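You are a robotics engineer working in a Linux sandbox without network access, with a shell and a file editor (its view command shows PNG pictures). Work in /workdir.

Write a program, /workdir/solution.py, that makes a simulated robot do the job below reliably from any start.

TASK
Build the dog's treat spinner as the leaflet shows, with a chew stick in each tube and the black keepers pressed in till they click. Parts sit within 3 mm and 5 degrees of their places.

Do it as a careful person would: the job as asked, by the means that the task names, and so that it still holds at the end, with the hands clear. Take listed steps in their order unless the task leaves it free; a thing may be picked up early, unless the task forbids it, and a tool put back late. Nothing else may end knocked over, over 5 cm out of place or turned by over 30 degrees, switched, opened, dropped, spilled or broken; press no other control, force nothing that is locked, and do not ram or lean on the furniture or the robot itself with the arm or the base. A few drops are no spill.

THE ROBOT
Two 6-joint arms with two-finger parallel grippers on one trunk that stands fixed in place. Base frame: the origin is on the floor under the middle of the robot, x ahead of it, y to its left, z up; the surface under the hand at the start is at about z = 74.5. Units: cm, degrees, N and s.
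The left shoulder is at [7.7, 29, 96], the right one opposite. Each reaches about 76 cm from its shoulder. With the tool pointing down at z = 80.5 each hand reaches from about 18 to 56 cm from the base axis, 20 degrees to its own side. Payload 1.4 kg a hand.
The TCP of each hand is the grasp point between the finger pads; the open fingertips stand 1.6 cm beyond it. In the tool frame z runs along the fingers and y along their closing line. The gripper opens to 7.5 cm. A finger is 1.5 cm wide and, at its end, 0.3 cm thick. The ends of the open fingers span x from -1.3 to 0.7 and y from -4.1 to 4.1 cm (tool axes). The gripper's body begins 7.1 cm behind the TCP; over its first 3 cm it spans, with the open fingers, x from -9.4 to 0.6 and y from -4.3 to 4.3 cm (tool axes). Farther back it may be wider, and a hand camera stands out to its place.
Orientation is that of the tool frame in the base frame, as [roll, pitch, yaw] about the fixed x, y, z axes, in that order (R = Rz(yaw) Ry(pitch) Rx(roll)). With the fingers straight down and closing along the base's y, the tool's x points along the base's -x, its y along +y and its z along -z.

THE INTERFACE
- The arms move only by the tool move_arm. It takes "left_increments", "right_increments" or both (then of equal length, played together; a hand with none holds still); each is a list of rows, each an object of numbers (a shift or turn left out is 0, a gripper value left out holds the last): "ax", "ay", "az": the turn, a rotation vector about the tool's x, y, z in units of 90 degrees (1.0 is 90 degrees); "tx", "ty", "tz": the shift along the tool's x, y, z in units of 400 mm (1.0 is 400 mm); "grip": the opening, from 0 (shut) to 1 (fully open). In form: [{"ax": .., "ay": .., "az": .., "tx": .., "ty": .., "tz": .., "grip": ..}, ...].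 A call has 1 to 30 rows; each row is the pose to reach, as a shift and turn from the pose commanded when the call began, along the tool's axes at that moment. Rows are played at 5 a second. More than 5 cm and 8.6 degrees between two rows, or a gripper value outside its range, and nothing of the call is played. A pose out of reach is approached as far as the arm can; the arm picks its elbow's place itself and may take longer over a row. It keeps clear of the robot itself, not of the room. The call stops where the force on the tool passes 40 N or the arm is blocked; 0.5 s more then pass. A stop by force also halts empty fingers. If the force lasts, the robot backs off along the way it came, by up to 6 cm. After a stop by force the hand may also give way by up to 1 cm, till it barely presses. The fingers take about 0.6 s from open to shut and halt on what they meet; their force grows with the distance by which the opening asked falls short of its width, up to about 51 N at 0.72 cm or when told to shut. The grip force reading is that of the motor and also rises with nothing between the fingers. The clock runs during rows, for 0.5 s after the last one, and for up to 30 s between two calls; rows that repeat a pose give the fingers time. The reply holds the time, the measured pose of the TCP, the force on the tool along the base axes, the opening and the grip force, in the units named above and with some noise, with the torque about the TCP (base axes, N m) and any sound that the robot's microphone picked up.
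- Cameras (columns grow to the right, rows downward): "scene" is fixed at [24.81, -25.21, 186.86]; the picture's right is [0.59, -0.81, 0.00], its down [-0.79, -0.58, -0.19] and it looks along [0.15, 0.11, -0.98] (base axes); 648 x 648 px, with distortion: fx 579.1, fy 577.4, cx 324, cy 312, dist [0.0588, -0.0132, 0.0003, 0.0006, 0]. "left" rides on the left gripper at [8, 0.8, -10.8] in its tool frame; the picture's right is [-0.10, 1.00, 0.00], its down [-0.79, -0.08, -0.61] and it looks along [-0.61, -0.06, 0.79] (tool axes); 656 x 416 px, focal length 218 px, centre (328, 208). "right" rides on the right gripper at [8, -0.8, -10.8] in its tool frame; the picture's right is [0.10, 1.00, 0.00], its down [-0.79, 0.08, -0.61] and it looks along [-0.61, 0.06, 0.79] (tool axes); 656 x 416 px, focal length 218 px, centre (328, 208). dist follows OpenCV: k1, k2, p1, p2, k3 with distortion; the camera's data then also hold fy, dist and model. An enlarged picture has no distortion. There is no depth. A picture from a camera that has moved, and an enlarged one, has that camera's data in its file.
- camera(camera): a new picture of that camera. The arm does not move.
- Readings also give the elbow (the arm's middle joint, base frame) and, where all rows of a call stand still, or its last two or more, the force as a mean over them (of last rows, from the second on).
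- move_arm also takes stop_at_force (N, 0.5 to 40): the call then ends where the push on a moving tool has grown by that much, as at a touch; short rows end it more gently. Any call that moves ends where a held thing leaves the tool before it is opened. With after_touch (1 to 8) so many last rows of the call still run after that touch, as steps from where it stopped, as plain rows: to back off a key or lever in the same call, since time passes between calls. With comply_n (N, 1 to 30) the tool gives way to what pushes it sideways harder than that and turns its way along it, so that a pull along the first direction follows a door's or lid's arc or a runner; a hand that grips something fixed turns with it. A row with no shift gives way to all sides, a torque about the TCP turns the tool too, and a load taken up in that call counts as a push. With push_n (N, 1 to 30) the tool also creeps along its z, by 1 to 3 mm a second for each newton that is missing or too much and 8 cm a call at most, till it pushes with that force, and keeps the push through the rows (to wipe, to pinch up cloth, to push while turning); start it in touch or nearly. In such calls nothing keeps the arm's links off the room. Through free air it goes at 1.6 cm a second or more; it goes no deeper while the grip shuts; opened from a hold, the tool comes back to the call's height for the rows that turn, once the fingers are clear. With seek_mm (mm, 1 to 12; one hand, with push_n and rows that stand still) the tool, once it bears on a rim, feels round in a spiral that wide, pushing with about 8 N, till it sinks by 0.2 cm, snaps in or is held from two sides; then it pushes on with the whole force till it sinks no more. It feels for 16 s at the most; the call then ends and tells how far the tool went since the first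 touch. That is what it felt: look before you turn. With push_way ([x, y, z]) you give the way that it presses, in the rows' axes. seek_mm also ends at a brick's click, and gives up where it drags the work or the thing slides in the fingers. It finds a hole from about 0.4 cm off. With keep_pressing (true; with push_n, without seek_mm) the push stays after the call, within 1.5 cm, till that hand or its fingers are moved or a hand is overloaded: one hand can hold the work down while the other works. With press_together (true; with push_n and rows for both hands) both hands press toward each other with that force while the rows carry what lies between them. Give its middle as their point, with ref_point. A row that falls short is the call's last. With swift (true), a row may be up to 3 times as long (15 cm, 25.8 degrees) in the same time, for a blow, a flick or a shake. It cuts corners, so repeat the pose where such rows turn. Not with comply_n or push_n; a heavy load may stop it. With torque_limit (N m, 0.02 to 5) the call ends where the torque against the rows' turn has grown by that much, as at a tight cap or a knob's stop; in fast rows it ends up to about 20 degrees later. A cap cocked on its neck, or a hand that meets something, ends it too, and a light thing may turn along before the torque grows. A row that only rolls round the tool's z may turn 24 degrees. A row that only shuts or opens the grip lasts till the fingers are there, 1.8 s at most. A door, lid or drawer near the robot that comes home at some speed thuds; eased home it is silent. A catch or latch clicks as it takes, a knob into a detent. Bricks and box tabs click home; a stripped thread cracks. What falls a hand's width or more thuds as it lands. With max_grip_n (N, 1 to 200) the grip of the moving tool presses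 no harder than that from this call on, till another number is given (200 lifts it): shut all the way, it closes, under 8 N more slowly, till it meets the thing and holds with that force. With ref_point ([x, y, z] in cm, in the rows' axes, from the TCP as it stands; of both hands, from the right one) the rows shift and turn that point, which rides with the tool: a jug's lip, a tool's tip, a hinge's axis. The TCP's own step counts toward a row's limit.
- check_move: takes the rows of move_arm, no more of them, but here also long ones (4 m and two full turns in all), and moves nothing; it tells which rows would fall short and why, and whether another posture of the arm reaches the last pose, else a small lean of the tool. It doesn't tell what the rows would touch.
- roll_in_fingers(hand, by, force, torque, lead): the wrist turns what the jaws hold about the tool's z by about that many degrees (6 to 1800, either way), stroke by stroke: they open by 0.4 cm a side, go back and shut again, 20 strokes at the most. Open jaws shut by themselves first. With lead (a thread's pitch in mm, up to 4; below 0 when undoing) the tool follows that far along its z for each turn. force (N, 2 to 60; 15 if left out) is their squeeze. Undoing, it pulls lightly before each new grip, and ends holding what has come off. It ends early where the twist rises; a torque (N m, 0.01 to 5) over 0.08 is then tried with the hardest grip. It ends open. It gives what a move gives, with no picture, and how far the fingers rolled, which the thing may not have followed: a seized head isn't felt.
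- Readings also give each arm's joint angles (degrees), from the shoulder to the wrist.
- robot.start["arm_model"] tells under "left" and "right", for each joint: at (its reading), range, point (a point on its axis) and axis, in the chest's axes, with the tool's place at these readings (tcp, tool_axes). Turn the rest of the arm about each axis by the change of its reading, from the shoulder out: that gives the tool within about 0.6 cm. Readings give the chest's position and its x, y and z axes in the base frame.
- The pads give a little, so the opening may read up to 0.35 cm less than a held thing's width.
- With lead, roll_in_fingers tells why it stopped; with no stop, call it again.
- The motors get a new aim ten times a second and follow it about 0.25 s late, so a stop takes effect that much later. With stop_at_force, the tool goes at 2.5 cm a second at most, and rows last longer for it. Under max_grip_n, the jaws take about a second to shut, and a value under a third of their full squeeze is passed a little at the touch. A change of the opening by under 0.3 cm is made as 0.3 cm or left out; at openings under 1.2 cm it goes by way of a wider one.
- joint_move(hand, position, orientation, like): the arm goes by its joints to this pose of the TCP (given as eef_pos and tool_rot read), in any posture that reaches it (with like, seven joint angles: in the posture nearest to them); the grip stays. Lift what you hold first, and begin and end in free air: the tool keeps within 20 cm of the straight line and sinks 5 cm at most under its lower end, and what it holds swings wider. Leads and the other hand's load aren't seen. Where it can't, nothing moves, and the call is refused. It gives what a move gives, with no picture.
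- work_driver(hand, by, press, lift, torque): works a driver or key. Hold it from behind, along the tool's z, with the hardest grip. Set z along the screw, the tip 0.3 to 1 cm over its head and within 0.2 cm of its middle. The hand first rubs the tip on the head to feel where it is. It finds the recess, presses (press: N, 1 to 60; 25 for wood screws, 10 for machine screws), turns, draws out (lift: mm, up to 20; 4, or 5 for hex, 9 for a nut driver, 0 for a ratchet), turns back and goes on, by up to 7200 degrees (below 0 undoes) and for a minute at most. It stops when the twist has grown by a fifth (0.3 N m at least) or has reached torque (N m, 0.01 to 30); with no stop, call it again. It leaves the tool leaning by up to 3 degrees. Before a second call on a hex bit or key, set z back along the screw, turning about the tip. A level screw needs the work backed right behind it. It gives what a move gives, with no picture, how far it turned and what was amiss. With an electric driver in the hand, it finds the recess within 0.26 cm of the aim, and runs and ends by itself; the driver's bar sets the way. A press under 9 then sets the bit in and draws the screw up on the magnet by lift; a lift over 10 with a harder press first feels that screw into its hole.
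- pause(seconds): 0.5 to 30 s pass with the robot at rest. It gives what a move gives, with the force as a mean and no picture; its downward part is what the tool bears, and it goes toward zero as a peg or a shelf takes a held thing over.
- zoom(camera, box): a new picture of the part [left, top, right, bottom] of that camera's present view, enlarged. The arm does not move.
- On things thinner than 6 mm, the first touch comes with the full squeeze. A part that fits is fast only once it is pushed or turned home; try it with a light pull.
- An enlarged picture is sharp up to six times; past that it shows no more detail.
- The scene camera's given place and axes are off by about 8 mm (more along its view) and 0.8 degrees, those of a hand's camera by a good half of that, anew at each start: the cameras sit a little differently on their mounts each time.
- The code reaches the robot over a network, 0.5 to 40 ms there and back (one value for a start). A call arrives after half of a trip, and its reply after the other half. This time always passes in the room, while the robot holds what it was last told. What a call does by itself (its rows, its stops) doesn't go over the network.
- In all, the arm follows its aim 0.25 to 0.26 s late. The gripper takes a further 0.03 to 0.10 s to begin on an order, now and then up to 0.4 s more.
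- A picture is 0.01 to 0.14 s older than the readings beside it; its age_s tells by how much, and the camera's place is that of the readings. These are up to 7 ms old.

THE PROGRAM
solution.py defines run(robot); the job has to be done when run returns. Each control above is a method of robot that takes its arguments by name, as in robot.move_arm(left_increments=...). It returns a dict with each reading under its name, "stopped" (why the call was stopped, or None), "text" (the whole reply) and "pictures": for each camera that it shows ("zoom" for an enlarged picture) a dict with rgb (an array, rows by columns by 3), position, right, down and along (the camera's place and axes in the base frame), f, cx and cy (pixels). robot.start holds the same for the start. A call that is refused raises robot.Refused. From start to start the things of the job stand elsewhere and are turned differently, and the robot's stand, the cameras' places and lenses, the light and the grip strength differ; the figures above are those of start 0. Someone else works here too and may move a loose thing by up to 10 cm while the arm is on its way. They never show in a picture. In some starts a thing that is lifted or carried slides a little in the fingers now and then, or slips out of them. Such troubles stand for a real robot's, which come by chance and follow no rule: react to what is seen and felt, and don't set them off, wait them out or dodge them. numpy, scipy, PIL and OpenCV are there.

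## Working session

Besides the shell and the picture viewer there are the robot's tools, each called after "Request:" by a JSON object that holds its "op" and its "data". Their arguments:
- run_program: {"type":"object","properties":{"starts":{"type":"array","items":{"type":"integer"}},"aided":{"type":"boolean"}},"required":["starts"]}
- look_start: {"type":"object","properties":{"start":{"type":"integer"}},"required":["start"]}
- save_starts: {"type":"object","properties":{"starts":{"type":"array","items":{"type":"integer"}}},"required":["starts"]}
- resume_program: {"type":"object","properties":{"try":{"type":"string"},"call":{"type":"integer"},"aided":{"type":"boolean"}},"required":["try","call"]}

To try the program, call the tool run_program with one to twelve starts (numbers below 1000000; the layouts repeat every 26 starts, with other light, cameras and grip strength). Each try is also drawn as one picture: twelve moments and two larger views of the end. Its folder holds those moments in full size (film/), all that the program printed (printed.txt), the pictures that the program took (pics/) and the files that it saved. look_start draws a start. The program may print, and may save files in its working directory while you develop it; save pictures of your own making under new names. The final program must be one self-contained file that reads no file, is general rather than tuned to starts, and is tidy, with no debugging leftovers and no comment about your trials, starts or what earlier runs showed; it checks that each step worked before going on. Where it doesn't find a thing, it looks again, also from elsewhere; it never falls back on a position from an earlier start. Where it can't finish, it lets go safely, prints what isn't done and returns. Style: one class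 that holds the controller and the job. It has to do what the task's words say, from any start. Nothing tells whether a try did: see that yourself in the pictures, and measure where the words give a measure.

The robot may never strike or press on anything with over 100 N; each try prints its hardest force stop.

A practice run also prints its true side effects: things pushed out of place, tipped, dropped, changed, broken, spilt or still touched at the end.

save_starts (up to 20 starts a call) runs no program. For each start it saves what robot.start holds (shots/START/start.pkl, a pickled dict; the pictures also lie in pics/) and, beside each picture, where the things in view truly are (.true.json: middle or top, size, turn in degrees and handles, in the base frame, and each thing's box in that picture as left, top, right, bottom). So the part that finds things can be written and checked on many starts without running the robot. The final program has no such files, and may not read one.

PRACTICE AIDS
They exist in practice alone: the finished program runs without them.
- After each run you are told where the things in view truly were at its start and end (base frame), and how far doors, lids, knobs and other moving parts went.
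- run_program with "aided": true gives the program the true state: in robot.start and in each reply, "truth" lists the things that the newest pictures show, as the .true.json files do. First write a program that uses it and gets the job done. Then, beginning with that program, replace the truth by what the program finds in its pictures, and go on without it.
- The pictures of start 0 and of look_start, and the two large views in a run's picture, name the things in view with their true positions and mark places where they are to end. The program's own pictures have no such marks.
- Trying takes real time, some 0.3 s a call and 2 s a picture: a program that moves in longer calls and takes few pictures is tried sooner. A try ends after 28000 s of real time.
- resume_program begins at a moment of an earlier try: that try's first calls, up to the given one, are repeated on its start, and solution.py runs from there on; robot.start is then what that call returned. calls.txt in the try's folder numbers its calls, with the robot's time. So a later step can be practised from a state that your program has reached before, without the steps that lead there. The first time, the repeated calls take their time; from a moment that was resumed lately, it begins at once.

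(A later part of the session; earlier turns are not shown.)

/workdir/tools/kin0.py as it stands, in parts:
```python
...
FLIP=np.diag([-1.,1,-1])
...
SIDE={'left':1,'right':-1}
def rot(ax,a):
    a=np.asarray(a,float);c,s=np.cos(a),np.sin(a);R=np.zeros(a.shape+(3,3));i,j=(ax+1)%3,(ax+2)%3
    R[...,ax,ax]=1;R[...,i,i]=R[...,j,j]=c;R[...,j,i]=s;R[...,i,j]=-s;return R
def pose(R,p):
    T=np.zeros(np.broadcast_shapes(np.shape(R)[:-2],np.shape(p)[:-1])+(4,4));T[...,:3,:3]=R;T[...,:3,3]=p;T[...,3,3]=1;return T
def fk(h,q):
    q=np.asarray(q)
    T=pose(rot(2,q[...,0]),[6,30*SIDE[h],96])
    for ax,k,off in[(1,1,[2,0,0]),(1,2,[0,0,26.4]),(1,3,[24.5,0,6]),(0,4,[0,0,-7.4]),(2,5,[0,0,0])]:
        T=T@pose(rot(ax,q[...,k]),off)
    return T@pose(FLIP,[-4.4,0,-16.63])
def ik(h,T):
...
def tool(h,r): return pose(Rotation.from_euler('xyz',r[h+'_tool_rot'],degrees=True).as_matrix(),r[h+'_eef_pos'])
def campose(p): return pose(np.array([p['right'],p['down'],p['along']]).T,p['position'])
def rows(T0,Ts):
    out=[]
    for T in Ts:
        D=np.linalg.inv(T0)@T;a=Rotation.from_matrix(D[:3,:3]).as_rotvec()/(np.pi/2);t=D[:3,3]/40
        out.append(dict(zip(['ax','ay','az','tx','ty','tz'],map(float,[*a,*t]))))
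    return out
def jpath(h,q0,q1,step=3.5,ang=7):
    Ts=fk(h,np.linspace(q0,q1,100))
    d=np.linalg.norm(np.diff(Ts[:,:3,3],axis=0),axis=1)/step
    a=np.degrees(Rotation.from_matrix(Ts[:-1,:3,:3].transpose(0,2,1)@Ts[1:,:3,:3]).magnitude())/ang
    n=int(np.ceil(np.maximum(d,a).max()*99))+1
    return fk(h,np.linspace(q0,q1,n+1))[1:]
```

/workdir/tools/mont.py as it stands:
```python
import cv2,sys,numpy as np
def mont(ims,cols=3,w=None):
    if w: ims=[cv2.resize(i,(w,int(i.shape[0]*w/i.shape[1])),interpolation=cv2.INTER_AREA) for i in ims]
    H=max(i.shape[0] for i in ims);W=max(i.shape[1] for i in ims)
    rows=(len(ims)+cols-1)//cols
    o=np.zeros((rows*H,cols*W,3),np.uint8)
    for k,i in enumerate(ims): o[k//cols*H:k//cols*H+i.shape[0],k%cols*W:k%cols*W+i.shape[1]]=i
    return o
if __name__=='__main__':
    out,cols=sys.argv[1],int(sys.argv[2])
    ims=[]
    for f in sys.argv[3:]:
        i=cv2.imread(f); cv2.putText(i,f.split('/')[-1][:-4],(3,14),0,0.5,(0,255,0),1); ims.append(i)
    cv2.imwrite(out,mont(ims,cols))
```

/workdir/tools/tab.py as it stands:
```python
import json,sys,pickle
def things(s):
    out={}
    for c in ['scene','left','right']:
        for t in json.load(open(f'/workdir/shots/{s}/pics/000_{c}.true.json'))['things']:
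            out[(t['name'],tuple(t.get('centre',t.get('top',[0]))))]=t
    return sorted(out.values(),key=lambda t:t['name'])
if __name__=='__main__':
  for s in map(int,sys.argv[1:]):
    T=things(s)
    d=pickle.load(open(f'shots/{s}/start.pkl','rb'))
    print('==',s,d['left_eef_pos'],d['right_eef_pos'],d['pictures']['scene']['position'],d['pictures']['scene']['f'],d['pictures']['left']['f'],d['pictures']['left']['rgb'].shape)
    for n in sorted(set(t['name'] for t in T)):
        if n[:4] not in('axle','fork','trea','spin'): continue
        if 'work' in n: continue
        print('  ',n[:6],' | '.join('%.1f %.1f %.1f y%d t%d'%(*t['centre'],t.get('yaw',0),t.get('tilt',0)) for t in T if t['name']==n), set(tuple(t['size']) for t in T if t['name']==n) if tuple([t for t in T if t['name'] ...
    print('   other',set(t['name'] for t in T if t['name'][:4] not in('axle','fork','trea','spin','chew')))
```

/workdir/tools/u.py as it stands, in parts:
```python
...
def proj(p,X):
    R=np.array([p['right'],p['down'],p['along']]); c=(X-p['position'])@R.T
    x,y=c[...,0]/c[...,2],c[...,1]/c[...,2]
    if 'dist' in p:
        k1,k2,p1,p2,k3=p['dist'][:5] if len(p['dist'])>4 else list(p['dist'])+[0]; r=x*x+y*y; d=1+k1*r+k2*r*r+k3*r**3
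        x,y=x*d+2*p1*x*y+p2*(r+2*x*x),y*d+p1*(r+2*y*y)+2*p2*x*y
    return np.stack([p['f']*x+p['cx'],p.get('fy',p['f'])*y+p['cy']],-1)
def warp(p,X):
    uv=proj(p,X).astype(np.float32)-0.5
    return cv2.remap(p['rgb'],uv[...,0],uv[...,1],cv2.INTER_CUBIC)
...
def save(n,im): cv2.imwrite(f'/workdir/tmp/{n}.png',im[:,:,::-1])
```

Request:
{"op": "run_program", "data": {"starts": [6,18], "aided": true}}

```text
start 6: the program ran to its end; ended at 207 s after 191 calls; force stops 0; side effects: none; picture: runs/006_start6/film.png
truly, at the start (base frame, cm): forked post middle [32.4, 38.0, 75.9], turned 0.0 degrees; forked post middle [34.8, 26.3, 76.9], turned 0.0 degrees; forked post middle [56.0, 26.0, 76.2], turned -31.0 degrees; forked post middle [39.8, 3.2, 76.2], turned -87.0 degrees; treat tube middle [52.6, -50.9, 76.4], turned 175.0 degrees; chew stick middle [38.2, -23.5, 80.1], turned -90.0 degrees; treat tube middle [34.6, -10.7, 80.0], turned -133.0 degrees; chew stick middle [38.2, -30.5, 80.1], turned -90.0 degrees; treat tube middle [52.7, -31.4, 80.0], turned -69.0 degrees; chew stick middle [38.2, -37.5, 80.1], turned -90.0 degrees; axle keeper middle [54.9, 35.3, 76.2], turned 105.0 degrees; axle keeper middle [42.7, 20.8, 76.2], turned -5.0 degrees; axle keeper middle [37.3, 11.6, 76.2], turned -154.0 degrees; axle keeper middle [52.6, 20.7, 76.2], turned 73.0 degrees; tea towel middle [25.0, 75.2, 88.2], its own corners [[8.3, 86.5, 88.0], [8.5, 86.1, 88.2], [9.2, 86.2, 88.3], [9.6, 86.2, 88.6]], 27% lying open; spinner base middle [50.7, -2.5, 76.4], turned -90.0 degrees
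truly, at the end (base frame, cm): forked post middle [32.4, 38.0, 75.9], turned 0.0 degrees; forked post middle [34.8, 26.3, 76.9], turned 0.0 degrees; forked post middle [56.0, 26.0, 76.2], turned -31.0 degrees; forked post middle [39.8, 3.2, 76.2], turned -87.0 degrees; treat tube middle [52.6, -50.9, 76.4], turned 175.0 degrees; chew stick middle [38.2, -23.5, 80.1], turned -90.0 degrees; treat tube middle [34.6, -10.7, 80.0], turned -133.0 degrees; chew stick middle [38.2, -30.5, 80.1], turned -90.0 degrees; treat tube middle [52.7, -31.4, 80.0], turned -69.0 degrees; chew stick middle [38.2, -37.5, 80.1], turned -90.0 degrees; axle keeper middle [54.9, 35.3, 76.2], turned 105.0 degrees; axle keeper middle [42.7, 20.8, 76.2], turned -5.0 degrees; axle keeper middle [37.3, 11.6, 76.2], turned -154.0 degrees; tea towel middle [25.0, 75.2, 88.2], its own corners [[8.3, 86.5, 88.0], [8.5, 86.1, 88.2], [9.2, 86.2, 88.3], [9.6, 86.2, 88.6]], 27% lying open
  0.01 0.04] [-0.2 -0.1  0.3] [-0.1  0.  -0.3  0.1  0.2 -0.1] [ 0. -0. -0.  0.  0.  0.]
right err [-0.04 -0.01 -0.15] [-0.   0.4  0.3] [ 0.1  0.2 -0.1  0.1 -0.3 -0.2] [-0.   0.  -0.1  0.1  0.1  0.1]
right err [ 0.1  -0.01 -0.06] [-0.  -0.1 -0. ] [ 0.   0.1 -0.  -0.2 -0.  -0. ] [ 0.  -0.1  0.1 -0.1  0.  -0. ]
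right err [ 0.1   0.07 -0.03] [-0.1  0.3  0. ] [-0.   0.5 -0.5  0.2  0.1 -0.1] [-0.1  0.  -0.  -0.   0.1 -0. ]
right err [ 0.05 -0.05 -0.  ] [0.2 0.1 0.1] [-0.   0.   0.1 -0.4 -0.1 -0.4] [-0.   0.  -0.  -0.1 -0.1 -0.1]
right err [ 0.17 -0.06  0.12] [ 0.2 -0.3 -0.6] [-0.1 -0.  -0.2  0.   0.1  0.6] [-0.   0.  -0.1  0.1 -0.   0. ]
right err [-0.03 -0.11 -0.12] [ 0.3 -0.2 -0.3] [-0.1 -0.1  0.3 -0.3 -0.4  0.3] [-0.   0.1 -0.   0.  -0.1  0.1]
right err [-0.15 -0.07 -0.04] [0.  0.2 0. ] [-0.1 -0.2  0.1  0.3  0.2  0.1] [ 0.   0.  -0.   0.   0.1  0. ]
right err [-0.05 -0.14 -0.11] [-0.2 -0.4 -0.3] [-0.1 -0.1  0.3 -0.1 -0.5  0.3] [-0.  0.  0.  0. -0. -0.]
right err [ 0.16  0.05 -0.06] [ 0.3 -0.   0.3] [-0.2  0.5 -0.5  0.3  0.1 -0.3] [-0.   0.1 -0.1  0.  -0.  -0. ]
right err [-0.11  0.05  0.02] [-0.3  0.1  0.3] [ 0.  -0.2  0.   0.   0.3 -0.3] [-0.  -0.  -0.1 -0.  -0.  -0. ]
right err [0.18 0.02 0.  ] [-0.1 -0.3 -0.1] [ 0.1  0.2 -0.4 -0.  -0.3  0. ] [ 0.  -0.  -0.   0.  -0.   0.1]
right err [ 0.01 -0.05 -0.04] [-0.1  0.   0.1] [-0.1 -0.1  0.1 -0.2  0.1  0. ] [-0.  -0.  -0.1  0.  -0.1 -0.1]
right err [ 0.12 -0.11  0.06] [0.1 0.3 0.1] [-0.1  0.4 -1.   0.5 -0.3 -0.1] [-0.  -0.  -0.   0.  -0.  -0.1]
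right err [-0.03  0.07 -0.  ] [-0.1  0.  -0.3] [ 0.1 -0.   0.  -0.   0.   0.2] [-0.   0.  -0.1  0.1  0.   0. ]
right err [ 0.19  0.05 -0.04] [ 0.   0.2 -0.3] [-0.2  0.4 -0.4 -0.1  0.3  0.5] [-0.  -0.   0.  -0.1 -0.  -0. ]
right err [0.14 0.08 0.05] [-0.  -0.3  0.1] [-0.   0.1 -0.3 -0.1  0.1 -0.1] [-0.  -0.1  0.1 -0.1  0.  -0.1]
right err [ 0.13  0.02 -0.31] [0.  0.3 0.2] [ 0.   0.4  0.  -0.4 -0.3 -0.2] [-0.   0.1 -0.1  0.1  0.  -0. ]
right err [-0.21 -0.04 -0.15] [-0.1 -0.1  0.2] [ 0.1 -0.3  0.6 -0.3  0.1 -0.2] [-0.  -0.1  0.   0.   0.1  0. ]
right err [ 0.15 -0.04 -0.08] [-0.1  0.1  0. ] [ 0.1  0.5 -0.7  0.2 -0.2 -0.1] [ 0.   0.  -0.  -0.  -0.  -0.1]
right err [-0.    0.04  0.06] [0.2 0.2 0.2] [-0.1  0.1 -0.3  0.3  0.3 -0. ] [ 0.  -0.1  0.  -0.1  0.   0.1]
right err [-0.16  0.05 -0.08] [ 0.  -0.1  0.1] [ 0.2 -0.2  0.4 -0.1 -0.3 -0.2] [-0.1  0.   0.1 -0.   0.   0.1]
right err [-0.21 -0.07  0.13] [0.1 0.4 0.2] [-0.5  0.2 -0.9  1.1  0.4 -0.2] [ 0.   0.1 -0.1 -0.  -0.   0. ]

start 18: the program ran to its end; ended at 203 s after 191 calls; force stops 0; side effects: none; picture: runs/006_start18/film.png
truly, at the start (base frame, cm): forked post middle [50.4, 33.0, 81.5], turned 167.0 degrees; forked post middle [52.9, 24.6, 76.2], turned -68.0 degrees; forked post middle [54.8, 15.3, 76.2], turned 12.0 degrees; forked post middle [38.2, 12.5, 77.4], turned -35.0 degrees; treat tube middle [35.3, -50.9, 76.4], turned 176.0 degrees; chew stick middle [38.2, -23.5, 80.1], turned -90.0 degrees; treat tube middle [34.1, -9.3, 80.0], turned 118.0 degrees; chew stick middle [38.2, -30.5, 80.1], turned -90.0 degrees; treat tube middle [54.1, -28.6, 80.0], turned 132.0 degrees; chew stick middle [38.2, -37.5, 80.1], turned -90.0 degrees; axle keeper middle [43.1, 33.9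, 76.2], turned -23.0 degrees; axle keeper middle [32.6, 19.0, 75.8], turned -178.0 degrees; axle keeper middle [38.2, 23.7, 76.6], turned -90.0 degrees; axle keeper middle [36.7, 13.9, 76.2], turned -79.0 degrees; spinner work board middle [50.7, -2.5, 75.9], turned -90.0 degrees; spinner base middle [50.7, -2.5, 76.4], turned -90.0 degrees
truly, at the end (base frame, cm): forked post middle [50.4, 33.0, 81.5], turned 167.0 degrees; forked post middle [52.9, 24.6, 76.2], turned -68.0 degrees; forked post middle [54.8, 15.3, 76.2], turned 12.0 degrees; forked post middle [38.2, 12.5, 77.4], turned -35.0 degrees; treat tube middle [35.3, -50.9, 76.4], turned 176.0 degrees; chew stick middle [38.2, -23.5, 80.1], turned -90.0 degrees; treat tube middle [34.1, -9.3, 80.0], turned 118.0 degrees; chew stick middle [38.2, -30.5, 80.1], turned -90.0 degrees; treat tube middle [54.1, -28.6, 80.0], turned 132.0 degrees; chew stick middle [38.2, -37.5, 80.1], turned -90.0 degrees; axle keeper middle [43.1, 33.9, 76.2], turned -23.0 degrees; axle keeper middle [32.6, 19.0, 75.8], turned -178.0 degrees; axle keeper middle [38.2, 23.7, 76.6], turned -90.0 degrees; axle keeper middle [36.7, 13.9, 76.2], turned -79.0 degrees; tea towel middle [25.0, 75.2, 88.2], its own corners [[8.3, 86.5, 88.0], [8.5, 86.1, 88.2], [9.2, 86.2, 88.3], [9.6, 86.2, 88.6]], 27% lying open
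.1  0.2] [ 0.1 -0.1 -0.  -0.  -0.1 -0.3] [-0.  -0.  -0.1 -0.  -0.1  0. ]
right err [-0.09  0.04 -0.01] [-0.1  0.3  0.1] [ 0.1 -0.   0.1  0.2 -0.3 -0.1] [-0.  -0.   0.1 -0.1  0.   0. ]
right err [-0.   -0.01  0.14] [-0.2  0.1 -0.4] [-0.  -0.  -0.1  0.1  0.1  0.4] [ 0.   0.1 -0.1  0.  -0.   0. ]
right err [-0.01  0.04  0.02] [-0.   0.2  0. ] [ 0.1  0.1 -0.2  0.3 -0.  -0.1] [ 0.  -0.   0.  -0.   0.1  0. ]
right err [0.07 0.03 0.09] [0.2 0.1 0.1] [ 0.3 -0.2  0.  -0.3 -0.2 -0.6] [-0.  -0.   0.1 -0.  -0.  -0. ]
right err [-0.03  0.09  0.12] [ 0.2 -0.5 -0.2] [-0.1 -0.9  1.4 -1.   0.4  0. ] [-0.1  0.  -0.   0.1  0.1  0.1]
right err [ 0.01 -0.05 -0.06] [-0.   0.  -0.4] [-0.1  0.1 -0.1  0.   0.1  0.4] [-0.  -0.   0.  -0.   0.1 -0. ]
right err [-0.    0.09 -0.03] [-0.1  0.2  0.1] [ 0.   0.1 -0.2  0.1  0.3 -0.1] [-0.  -0.  -0.   0.   0.1  0.1]
right err [-0.05  0.05  0.03] [-0.   0.1 -0.5] [ 0.  -0.1  0.1 -0.   0.   0.3] [-0.   0.1 -0.1  0.1 -0.  -0. ]
right err [-0.02  0.09 -0.04] [0.  0.2 0.2] [ 0.   0.1 -0.  -0.1  0.2 -0.1] [-0.   0.  -0.  -0.   0.1  0.1]
right err [-0.05  0.1  -0.01] [-0.2 -0.1  0.4] [ 0.1 -0.2  0.1 -0.1  0.2 -0.3] [ 0.  -0.1  0.  -0.   0.   0.1]
right err [-0.04 -0.05  0.09] [-0.1 -0.2 -0.3] [-0.  -0.3  0.2 -0.1 -0.2  0.2] [ 0.  -0.   0.1 -0.  -0.  -0. ]
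right err [-0.11 -0.01 -0.02] [-0.1  0.3  0.3] [-0.1 -0.1  0.1  0.2  0.3 -0.4] [ 0.  -0.1  0.   0.   0.  -0.1]
right err [ 0.11  0.01 -0.  ] [-0.1 -0.1 -0.3] [ 0.1  0.2 -0.2  0.  -0.1  0.3] [ 0.  -0.   0.1  0.  -0.   0. ]
right err [-0.13 -0.01  0.04] [ 0.2  0.2 -0.2] [-0.  -0.1 -0.   0.4  0.2  0.2] [-0.   0.   0.1 -0.1 -0.   0.1]
right err [ 0.13 -0.02  0.11] [ 0.  -0.   0.1] [-0.1  0.2 -0.6  0.3  0.  -0.1] [-0.  -0.   0.1 -0.1 -0.  -0.1]
right err [-0.05  0.01  0.01] [0.1 0.1 0.1] [ 0.  -0.2  0.4 -0.4 -0.1 -0.3] [-0.1 -0.   0.1 -0.2  0.1 -0. ]
right err [ 0.01  0.09 -0.1 ] [ 0.1 -0.1  0.1] [ 0.1  0.1  0.1 -0.4  0.  -0.1] [ 0.   0.   0.  -0.  -0.   0.1]
right err [-0.11  0.05  0.02] [-0.   0.2 -0.2] [ 0.1 -0.4  0.5 -0.2 -0.3 -0. ] [ 0.  -0.1  0.1 -0.1 -0.1 -0.1]
right err [-0.05  0.02 -0.05] [ 0.1 -0.  -0.3] [ 0.   0.  -0.1  0.1 -0.   0.2] [-0.  -0.1 -0.1  0.1  0.  -0. ]
right err [-0.06  0.    0.1 ] [ 0.2 -0.3  0.1] [ 0.1 -0.6  0.8 -0.5 -0.1 -0.2] [-0.   0.  -0.1  0.   0.1  0. ]
right err [ 0.   -0.04 -0.13] [0.  0.1 0.2] [-0.  -0.1  0.5 -0.2 -0.  -0. ] [ 0.  -0.   0.2 -0.1 -0.   0. ]
right err [ 0.01  0.04 -0.07] [-0.1  0.3  0.3] [-0.1  0.1 -0.2  0.4  0.2 -0.3] [-0.   0.1 -0.1  0.   0.  -0. ]
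```

```bash
cd /workdir; ls runs; df -h /workdir; du -sh runs/*
```

```text
002_start1
004_start4
005_start30
005_start4
006_start18
006_start6
Filesystem      Size  Used Avail Use% Mounted on
/dev/vda        252G  1.8G   80G   3% /
1.4M	runs/002_start1
11M	runs/004_start4
9.0M	runs/005_start30
9.0M	runs/005_start4
129M	runs/006_start18
126M	runs/006_start6
```

```bash
cd /workdir; python3 - <<'E'
import sys; sys.path.insert(0,'tools')
from u import *
B,st,log=pickle.load(open('runs/006_start18/log.pkl','rb'))
ims=[]
for k,(h,r,p) in enumerate(log):
    if h!='scene' and p['f']>300:
        im=p['rgb'].copy()
        for sx,sy,z in[(8.5,13.5,2.2),(17,41,0)]:
            P=np.array([[-sx,-sy,z],[sx,-sy,z],[sx,sy,z],[-sx,sy,z],[-sx,-sy,z]])+B
            P=np.concatenate([np.linspace(a,b,40) for a,b in zip(P,P[1:])]); P=P[(P-p['position'])@p['along']>3]
            for q in proj(p,P): cv2.circle(im,tuple(int(v) for v in q),2,(255,0,255),-1)
        cv2.putText(im,str(k),(3,30),0,1,(0,255,0),2); ims.append(im)
save('a',mont(ims[:8]+ims[22:34],4,480))
E
```

```text
(no output)
```

View /workdir/tmp/a.png

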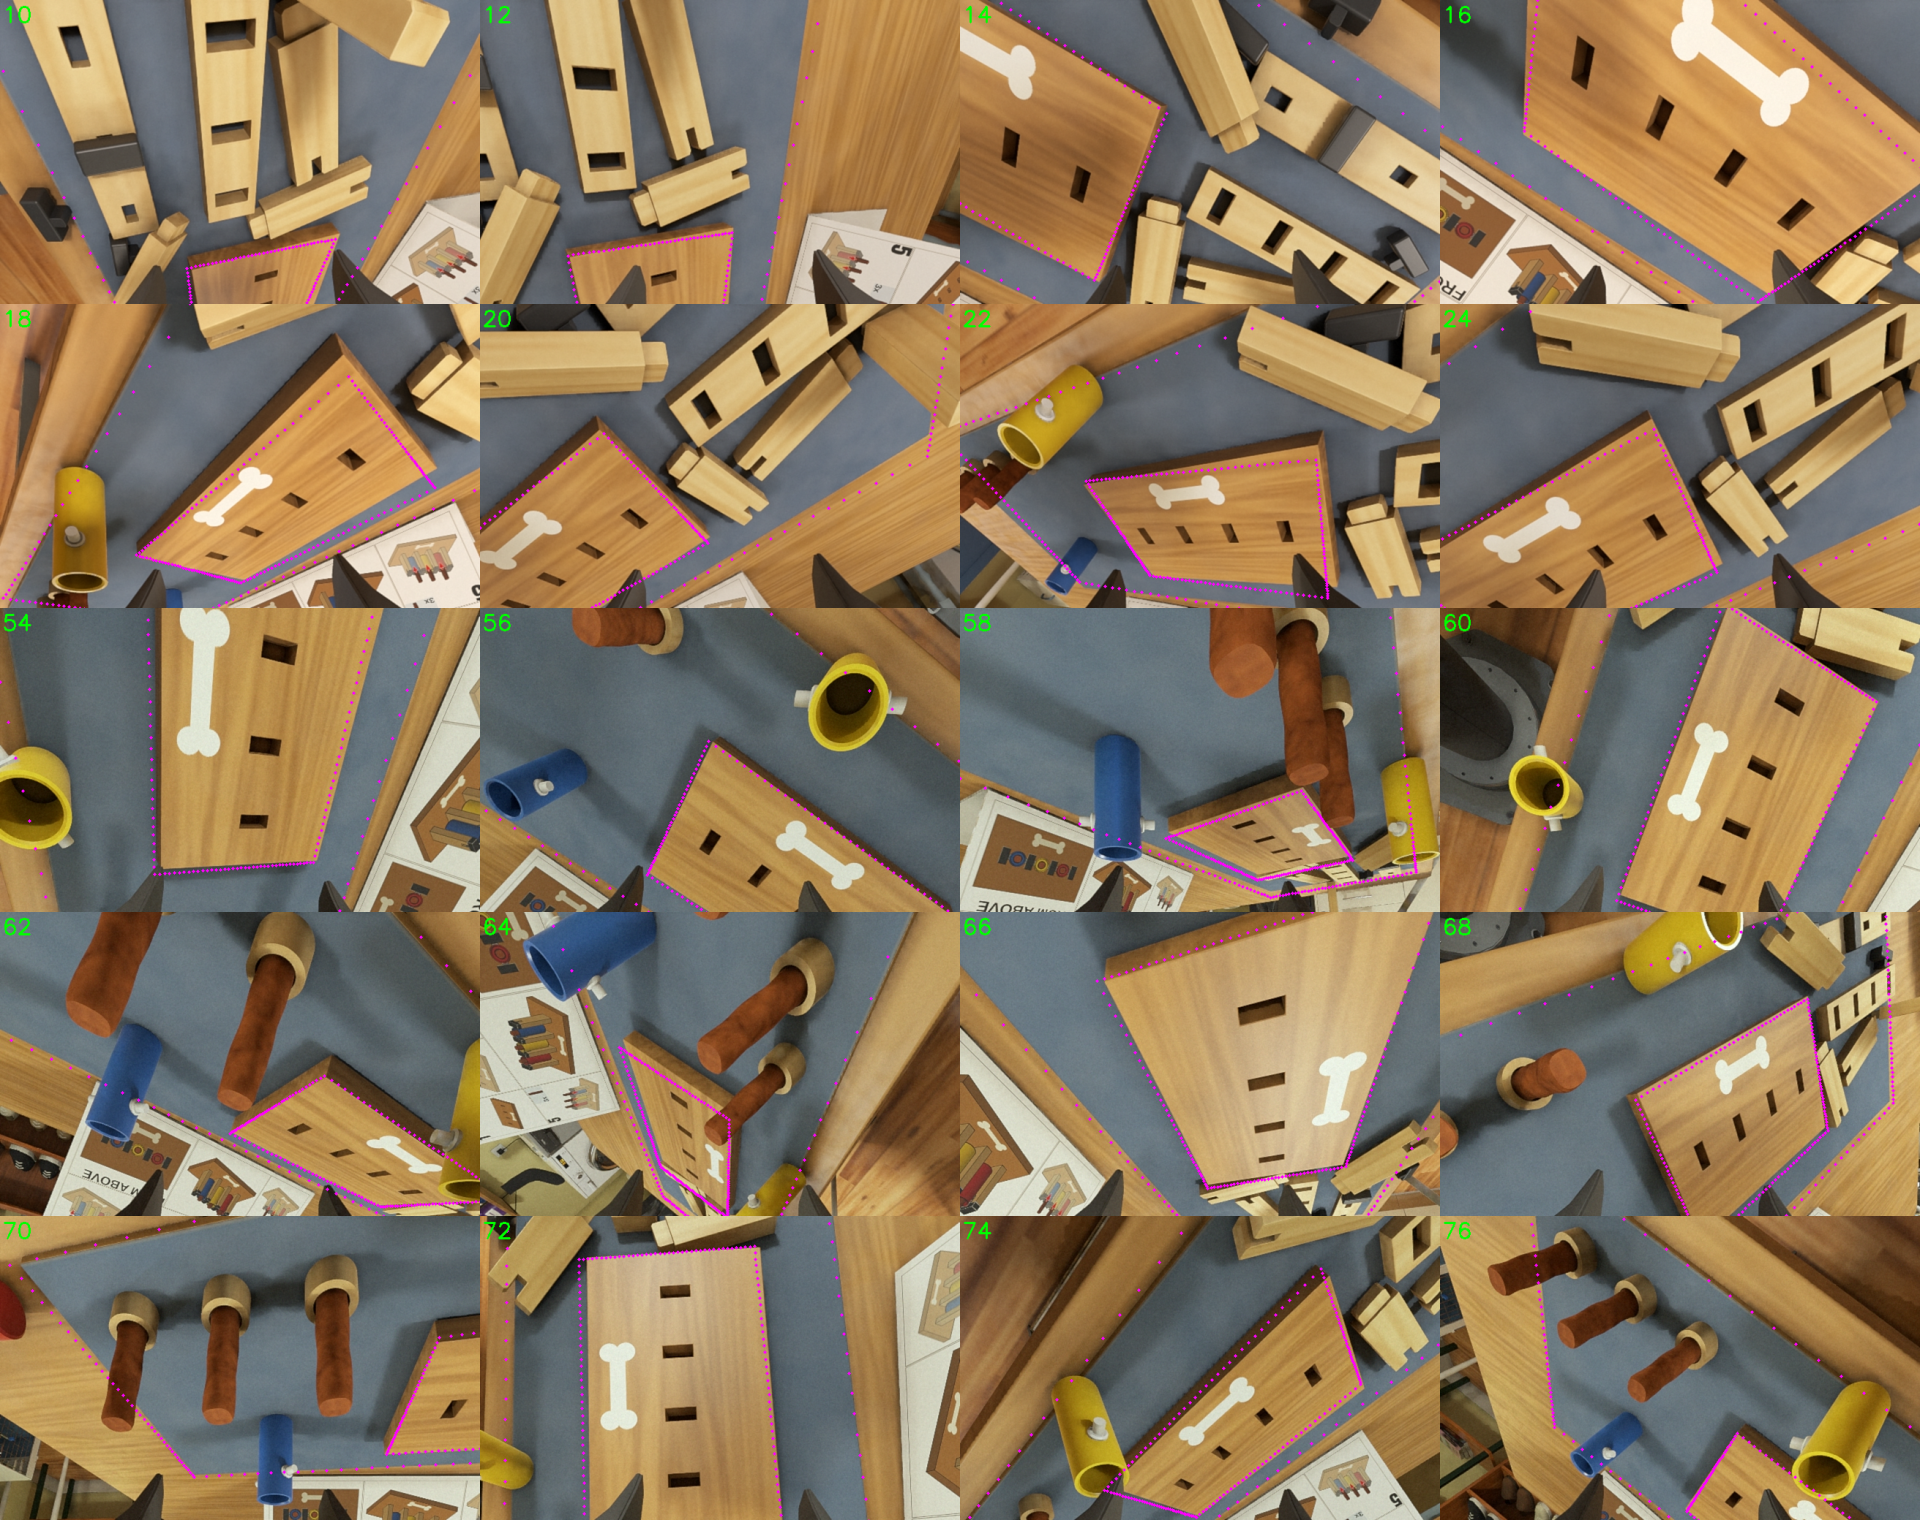

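```bash
cd /workdir; cat tools/kin0.py > solution.py; cat >> solution.py <<'E'
def run(robot):
    st=robot.start; log=[]
    cmd={h:tool(h,st) for h in SIDE}
    sc=st['pictures']['scene']
    def go(h,T,g=None):
        Ts=jpath(h,ik(h,cmd[h])[0],ik(h,T)[0])
        for k in range(0,len(Ts),30):
            rw=rows(cmd[h],Ts[k:k+30])
            if g is not None: rw[0]['grip']=g
            r=robot.move_arm(**{h+'_increments':rw}); cmd[h]=Ts[k:k+30][-1]
        return robot.pause(seconds=1)
    def zoom(X,size):
        c=(np.array(X)-sc['position'])@campose(sc)[:3,:3]; u=sc['f']*c[0]/c[2]+sc['cx']; v=sc['f']*c[1]/c[2]+sc['cy']; s=sc['f']*size/c[2]/2
        return robot.zoom(camera='scene',box=[int(max(0,u-s)),int(max(0,v-s)),int(min(648,u+s)),int(min(648,v+s))])['pictures']['zoom']
    park={h:fk(h,np.radians([50*SIDE[h],-25,20,-85,0,0])) for h in SIDE}
    for h in SIDE: go(h,park[h])
    tr=robot.camera(camera='scene')['truth']
    for t in tr:
        if t['name'][:4] in('axle','fork','trea','chew'): log.append((t['name'],t,zoom(t['centre'],15)))
    B=np.array([t['centre'] for t in tr if t['name']=='chew stick']).mean(0)+[12.5,28,-4.8]
    for x in(-9,9):
        for y in(-36,-18,0,18,36): log.append(('tile',None,zoom(B+[x,y,0],24)))
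    for a6,g in[(0,1),(0,0),(90,0),(-90,0.5)]:
        T=pose(rot(1,-np.pi/2)@rot(2,np.radians(a6))@FLIP,[50,-30,118])
        r=go('right',T,g); T=tool('right',r)
        log.append(('grip',T,zoom((T@[-2,0,-14,1])[:3],38))); log.append(('tip',T,zoom((T@[-2,0,-3,1])[:3],14)))
    pickle.dump((B,st,log),open('log.pkl','wb'))
E
```

```text
(no output)
```

Request:
{"op": "run_program", "data": {"starts": [2,25], "aided": true}}

```text
start 2: the program ran to its end; ended at 32 s after 45 calls; force stops 0; side effects: none; picture: runs/007_start2/film.png
truly, at the start (base frame, cm): forked post middle [44.7, 38.4, 76.9], turned 0.0 degrees; forked post middle [64.6, 41.4, 76.2], turned -73.0 degrees; forked post middle [49.1, 44.6, 75.9], turned -90.0 degrees; forked post middle [55.5, 19.5, 77.1], turned -89.0 degrees; treat tube middle [64.5, -28.8, 80.0], turned 15.0 degrees; chew stick middle [48.2, -18.5, 80.1], turned -90.0 degrees; treat tube middle [54.1, -22.6, 80.0], turned 3.0 degrees; chew stick middle [48.2, -25.5, 80.1], turned -90.0 degrees; treat tube middle [55.5, -36.5, 80.0], turned -149.0 degrees; chew stick middle [48.2, -32.5, 80.1], turned -90.0 degrees; axle keeper middle [49.3, 15.8, 76.2], turned 7.0 degrees; axle keeper middle [43.4, 34.6, 76.2], turned 180.0 degrees; axle keeper middle [43.8, 10.2, 76.2], turned -174.0 degrees; axle keeper middle [66.9, 27.3, 76.2], turned -20.0 degrees; tea towel middle [35.0, 80.2, 88.2], its own corners [[18.3, 91.5, 88.0], [18.5, 91.1, 88.2], [19.2, 91.2, 88.3], [19.6, 91.2, 88.6]], 27% lying open; ironing board middle [25.0, 80.0, 43.9], turned 0.0 degrees
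truly, at the end (base frame, cm): forked post middle [44.7, 38.4, 76.9], turned 0.0 degrees; forked post middle [64.6, 41.4, 76.2], turned -73.0 degrees; forked post middle [49.1, 44.6, 75.9], turned -90.0 degrees; forked post middle [55.5, 19.5, 77.1], turned -89.0 degrees; treat tube middle [64.5, -28.8, 80.0], turned 15.0 degrees; chew stick middle [48.2, -18.5, 80.1], turned -90.0 degrees; treat tube middle [54.1, -22.6, 80.0], turned 3.0 degrees; chew stick middle [48.2, -25.5, 80.1], turned -90.0 degrees; treat tube middle [55.5, -36.5, 80.0], turned -149.0 degrees; axle keeper middle [49.3, 15.8, 76.2], turned 7.0 degrees; axle keeper middle [43.4, 34.6, 76.2], turned 180.0 degrees; axle keeper middle [43.8, 10.2, 76.2], turned -174.0 degrees; axle keeper middle [66.9, 27.3, 76.2], turned -20.0 degrees; tea towel middle [35.0, 80.2, 88.2], its own corners [[18.3, 91.5, 88.0], [18.5, 91.1, 88.2], [19.2, 91.2, 88.3], [19.6, 91.2, 88.6]], 27% lying open

start 25: the program ran to its end; ended at 32 s after 45 calls; force stops 0; side effects: none; picture: runs/007_start25/film.png
truly, at the start (base frame, cm): forked post middle [39.0, 47.0, 75.4], turned -49.0 degrees; forked post middle [35.3, 22.8, 77.0], turned 180.0 degrees; forked post middle [56.5, 15.5, 81.5], turned 129.0 degrees; forked post middle [38.9, 14.1, 81.5], turned -72.0 degrees; treat tube middle [53.9, -30.7, 80.0], turned 2.0 degrees; chew stick middle [38.2, -23.5, 80.1], turned -90.0 degrees; treat tube middle [45.2, -28.3, 80.0], turned -99.0 degrees; chew stick middle [38.2, -30.5, 80.1], turned -90.0 degrees; treat tube middle [61.5, -50.2, 76.4], turned -150.0 degrees; chew stick middle [38.2, -37.5, 80.1], turned -90.0 degrees; axle keeper middle [56.7, 20.4, 76.2], turned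 102.0 degrees; axle keeper middle [52.5, 25.7, 76.2], turned -11.0 degrees; axle keeper middle [34.2, -3.3, 76.2], turned 140.0 degrees; axle keeper middle [38.4, 1.9, 76.2], turned -106.0 degrees; tea towel middle [25.0, 75.2, 88.2], its own corners [[8.3, 86.5, 88.0], [8.5, 86.1, 88.2], [9.2, 86.2, 88.3], [9.6, 86.2, 88.6]], 27% lying open; ironing board middle [15.0, 75.0, 43.9], turned 0.0 degrees
truly, at the end (base frame, cm): forked post middle [39.0, 47.0, 75.4], turned -49.0 degrees; forked post middle [35.3, 22.8, 77.0], turned 180.0 degrees; forked post middle [56.5, 15.5, 81.5], turned 129.0 degrees; forked post middle [38.9, 14.1, 81.5], turned -72.0 degrees; treat tube middle [53.9, -30.7, 80.0], turned 2.0 degrees; chew stick middle [38.2, -23.5, 80.1], turned -90.0 degrees; treat tube middle [45.2, -28.3, 80.0], turned -99.0 degrees; chew stick middle [38.2, -30.5, 80.1], turned -90.0 degrees; treat tube middle [61.5, -50.2, 76.4], turned -150.0 degrees; chew stick middle [38.2, -37.5, 80.1], turned -90.0 degrees; axle keeper middle [56.7, 20.4, 76.2], turned 102.0 degrees; axle keeper middle [52.5, 25.7, 76.2], turned -11.0 degrees; axle keeper middle [34.2, -3.3, 76.2], turned 140.0 degrees; axle keeper middle [38.4, 1.9, 76.2], turned -106.0 degrees; tea towel middle [25.0, 75.2, 88.2], its own corners [[8.3, 86.5, 88.0], [8.5, 86.1, 88.2], [9.2, 86.2, 88.3], [9.6, 86.2, 88.6]], 27% lying open
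```

```bash
cd /workdir; cat >> tools/u.py <<'E'
def plane(p,O,U,V,u0,u1,v0,v1,s,grid=1):
    us=np.arange(u0,u1,1/s);vs=np.arange(v1,v0,-1/s)
    im=warp(p,np.array(O)+us[None,:,None]*np.array(U)+vs[:,None,None]*np.array(V)).copy()
    ov=im.copy()
    for u in np.arange(np.ceil(u0/grid)*grid,u1,grid):
        x=int(round((u-u0)*s)); cv2.line(ov,(x,0),(x,9999),(0,255,255),1); cv2.putText(im,'%g'%u,(x+1,12),0,0.4,(255,255,255),1);cv2.putText(ov,'%g'%u,(x+1,12),0,0.4,(255,255,255),1)
    for v in np.arange(np.ceil(v0/grid)*grid,v1,grid):
        y=int(round((v1-v)*s)); cv2.line(ov,(0,y),(9999,y),(0,255,255),1); cv2.putText(im,'%g'%v,(1,y-1),0,0.4,(255,255,255),1);cv2.putText(ov,'%g'%v,(1,y-1),0,0.4,(255,255,255),1)
    return cv2.addWeighted(im,0.75,ov,0.25,0)
E
python3 - <<'E'
import sys; sys.path.insert(0,'tools')
from u import *
import glob
B,st,log=pickle.load(open(sorted(glob.glob('runs/*_start2/log.pkl'))[-1],'rb'))
G=[l for l in log if l[0] in('grip','tip')]
ims=[]
for k in [0,4,6,1,3,5]:
    n,T,p=G[k]; p=dict(p); p['rgb']=(255*(p['rgb']/255.)**0.6).astype(np.uint8)
    U=T[:3,1] if k<4 else T[:3,0]
    O=T[:3,3]+(T[:3,0]*-4.4 if k==0 else 0)
    ims.append(plane(p,O,U,T[:3,2],-16,14,-32,4,21,2) if n=='grip' else plane(p,O,U,T[:3,2],*((-5,5) if k<4 else (-8,2)),-9,3,63))
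save('a',mont(ims,3))
E
```

```text
(no output)
```

View /workdir/tmp/a.png

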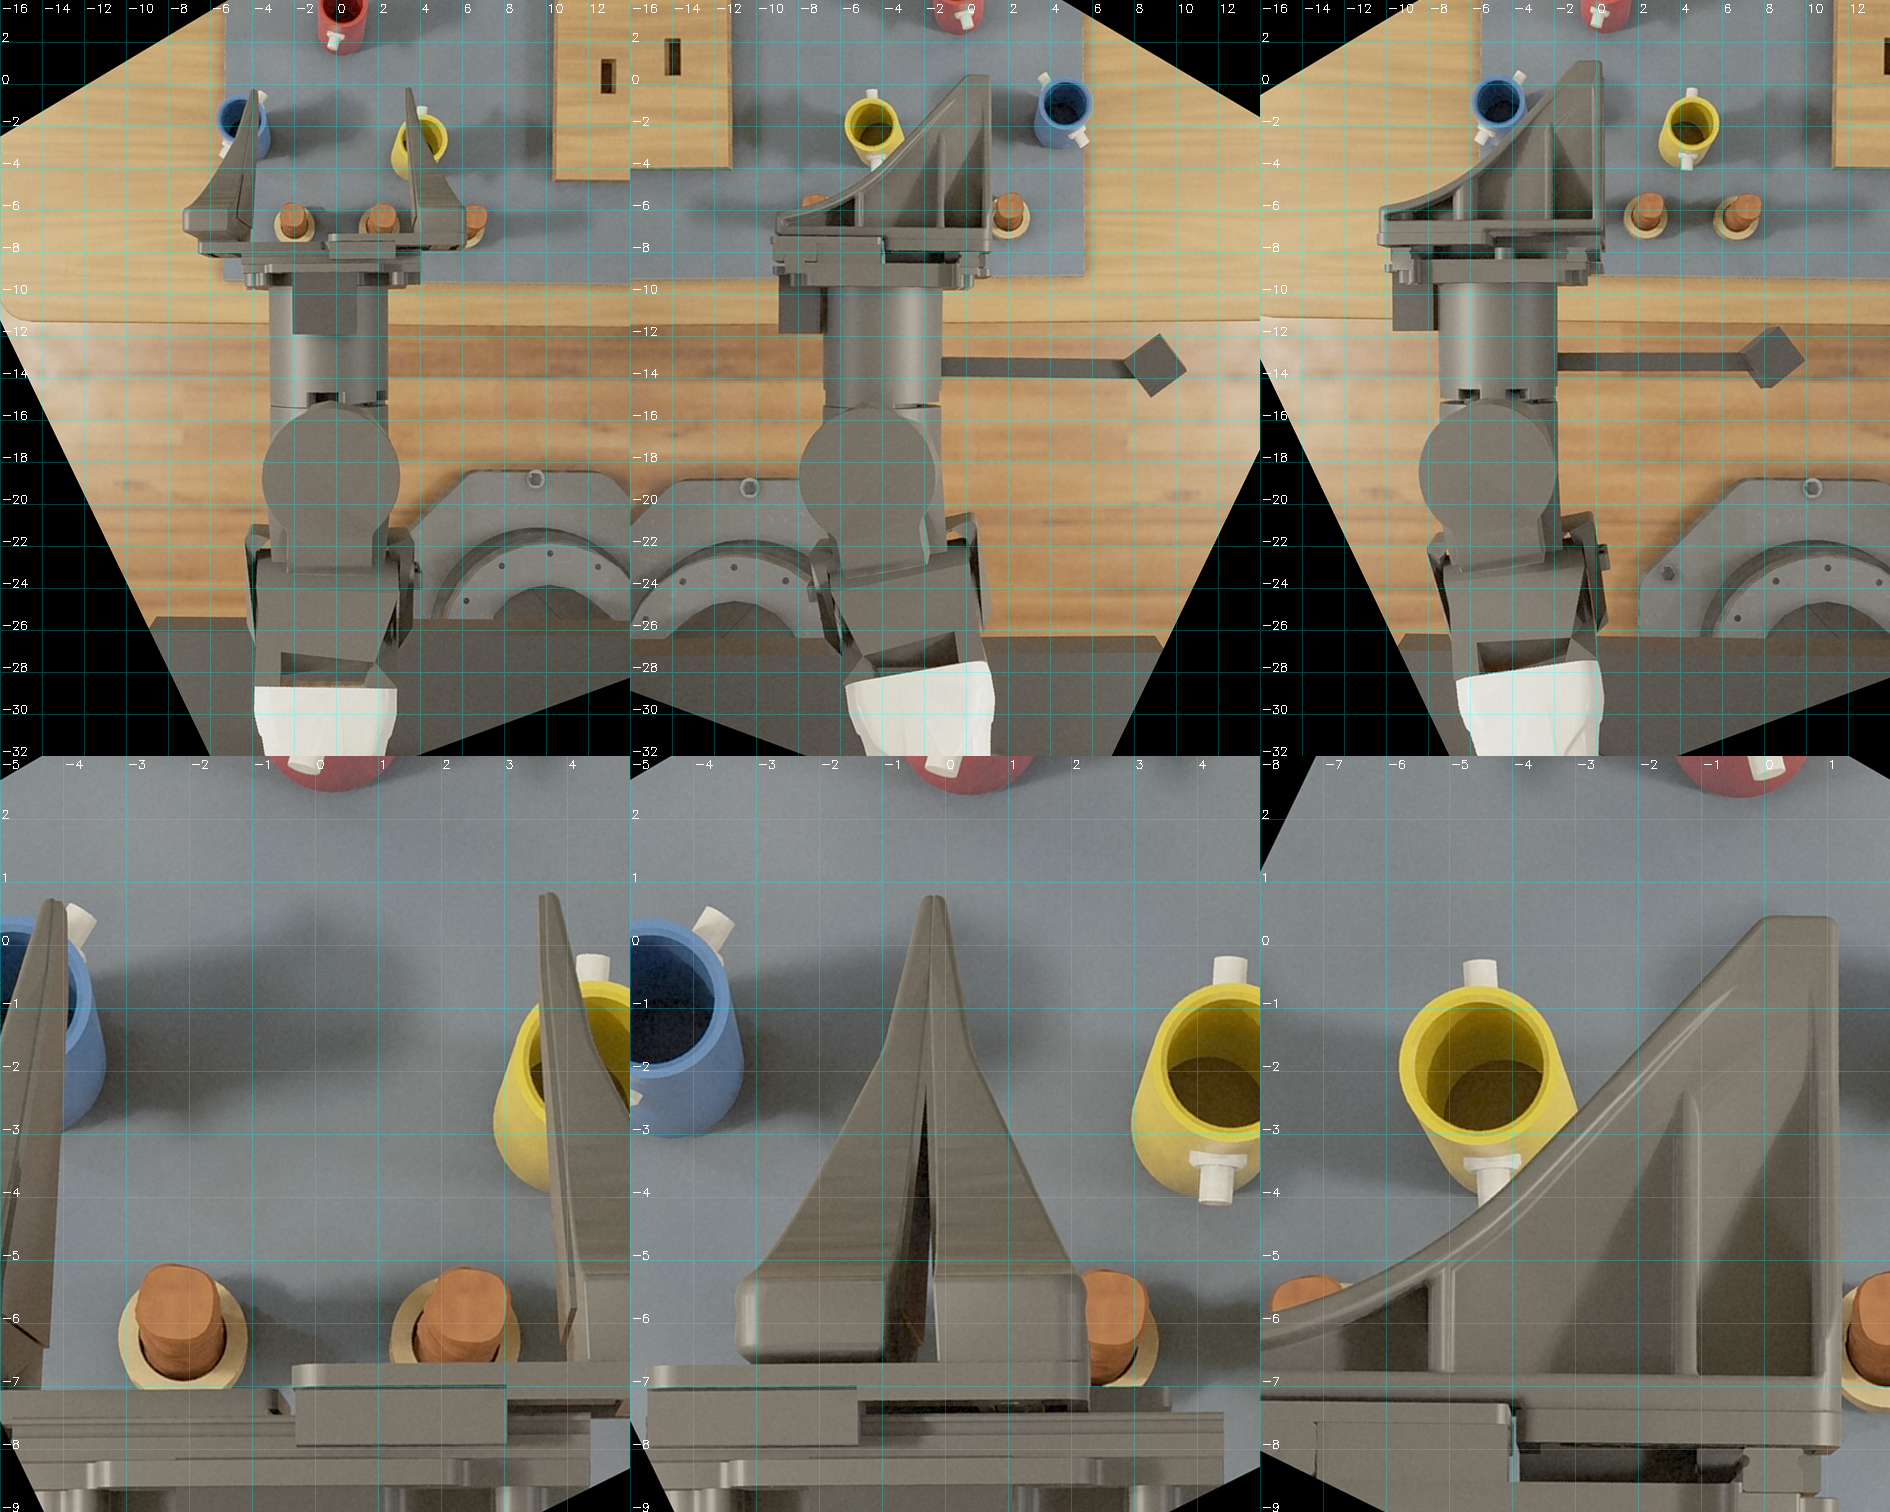

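```bash
cd /workdir; python3 - <<'E'
import sys; sys.path.insert(0,'tools')
from u import *
import glob
B,st,log=pickle.load(open('runs/007_start2/log.pkl','rb'))
ims=[]
tiles=[l[2] for l in log if l[0]=='tile']
def best(O,U,V,u0,u1,v0,v1,s,pics,grid=1):
    out=None
    for p in pics:
        im=plane(p,O,U,V,u0,u1,v0,v1,s,grid); out=im if out is None else np.maximum(out,im)
    return out
ims.append(best(B+[0,0,1.4],[0,-1,0],[1,0,0],-43,-10,-19,1,29,tiles))
ims.append(best(B+[0,0,2.2],[0,-1,0],[1,0,0],-9,24,-16,4,29,tiles))
def axes(yaw): a=np.radians(yaw); return [np.cos(a),np.sin(a),0],[-np.sin(a),np.cos(a),0]
n,t,p=log[1]; ims.append(plane(p,np.array(t['centre'])+[0,0,.9],*axes(t['yaw']+90),-7.5,7.5,-3.5,3.5,63))
n,t,p=[l for l in log if l[0]=='axle keeper'][3]; p['rgb']=(255*(p['rgb']/255.)**0.6).astype(np.uint8);a=plane(p,np.array(t['centre'])+[0,0,.9],*axes(t['yaw']+90),-3.5,3.5,-3.5,3.5,63)
n,t,p=[l for l in log if l[0]=='treat tube'][1]; b=plane(p,np.array(t['centre'])+[0,0,3],*axes(t['yaw']),-4,4,-3.5,3.5,63)
ims.append(np.hstack([a,b]))
B,st,log=pickle.load(open('runs/007_start25/log.pkl','rb'))
tb=[l for l in log if l[0]=='treat tube']
n,t,p=tb[0]; ims.append(np.hstack([plane(p,t['centre'],axes(t['yaw'])[0],[0,0,1],-4.5,4.5,-6.5,6.5,45),cv2.resize(tb[2][2]['rgb'],(585,585))[:,:550]]))
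n,t,p=[l for l in log if l[0]=='chew stick'][2]; ims.append(np.hstack([plane(p,t['centre'],p['right'],[0,0,1],-4.5,4.5,-6.5,6.5,45),cv2.resize(tb[1][2]['rgb'],(585,585))[:,:550]]))
save('a',mont(ims,2))
E
```

```text
(no output)
```

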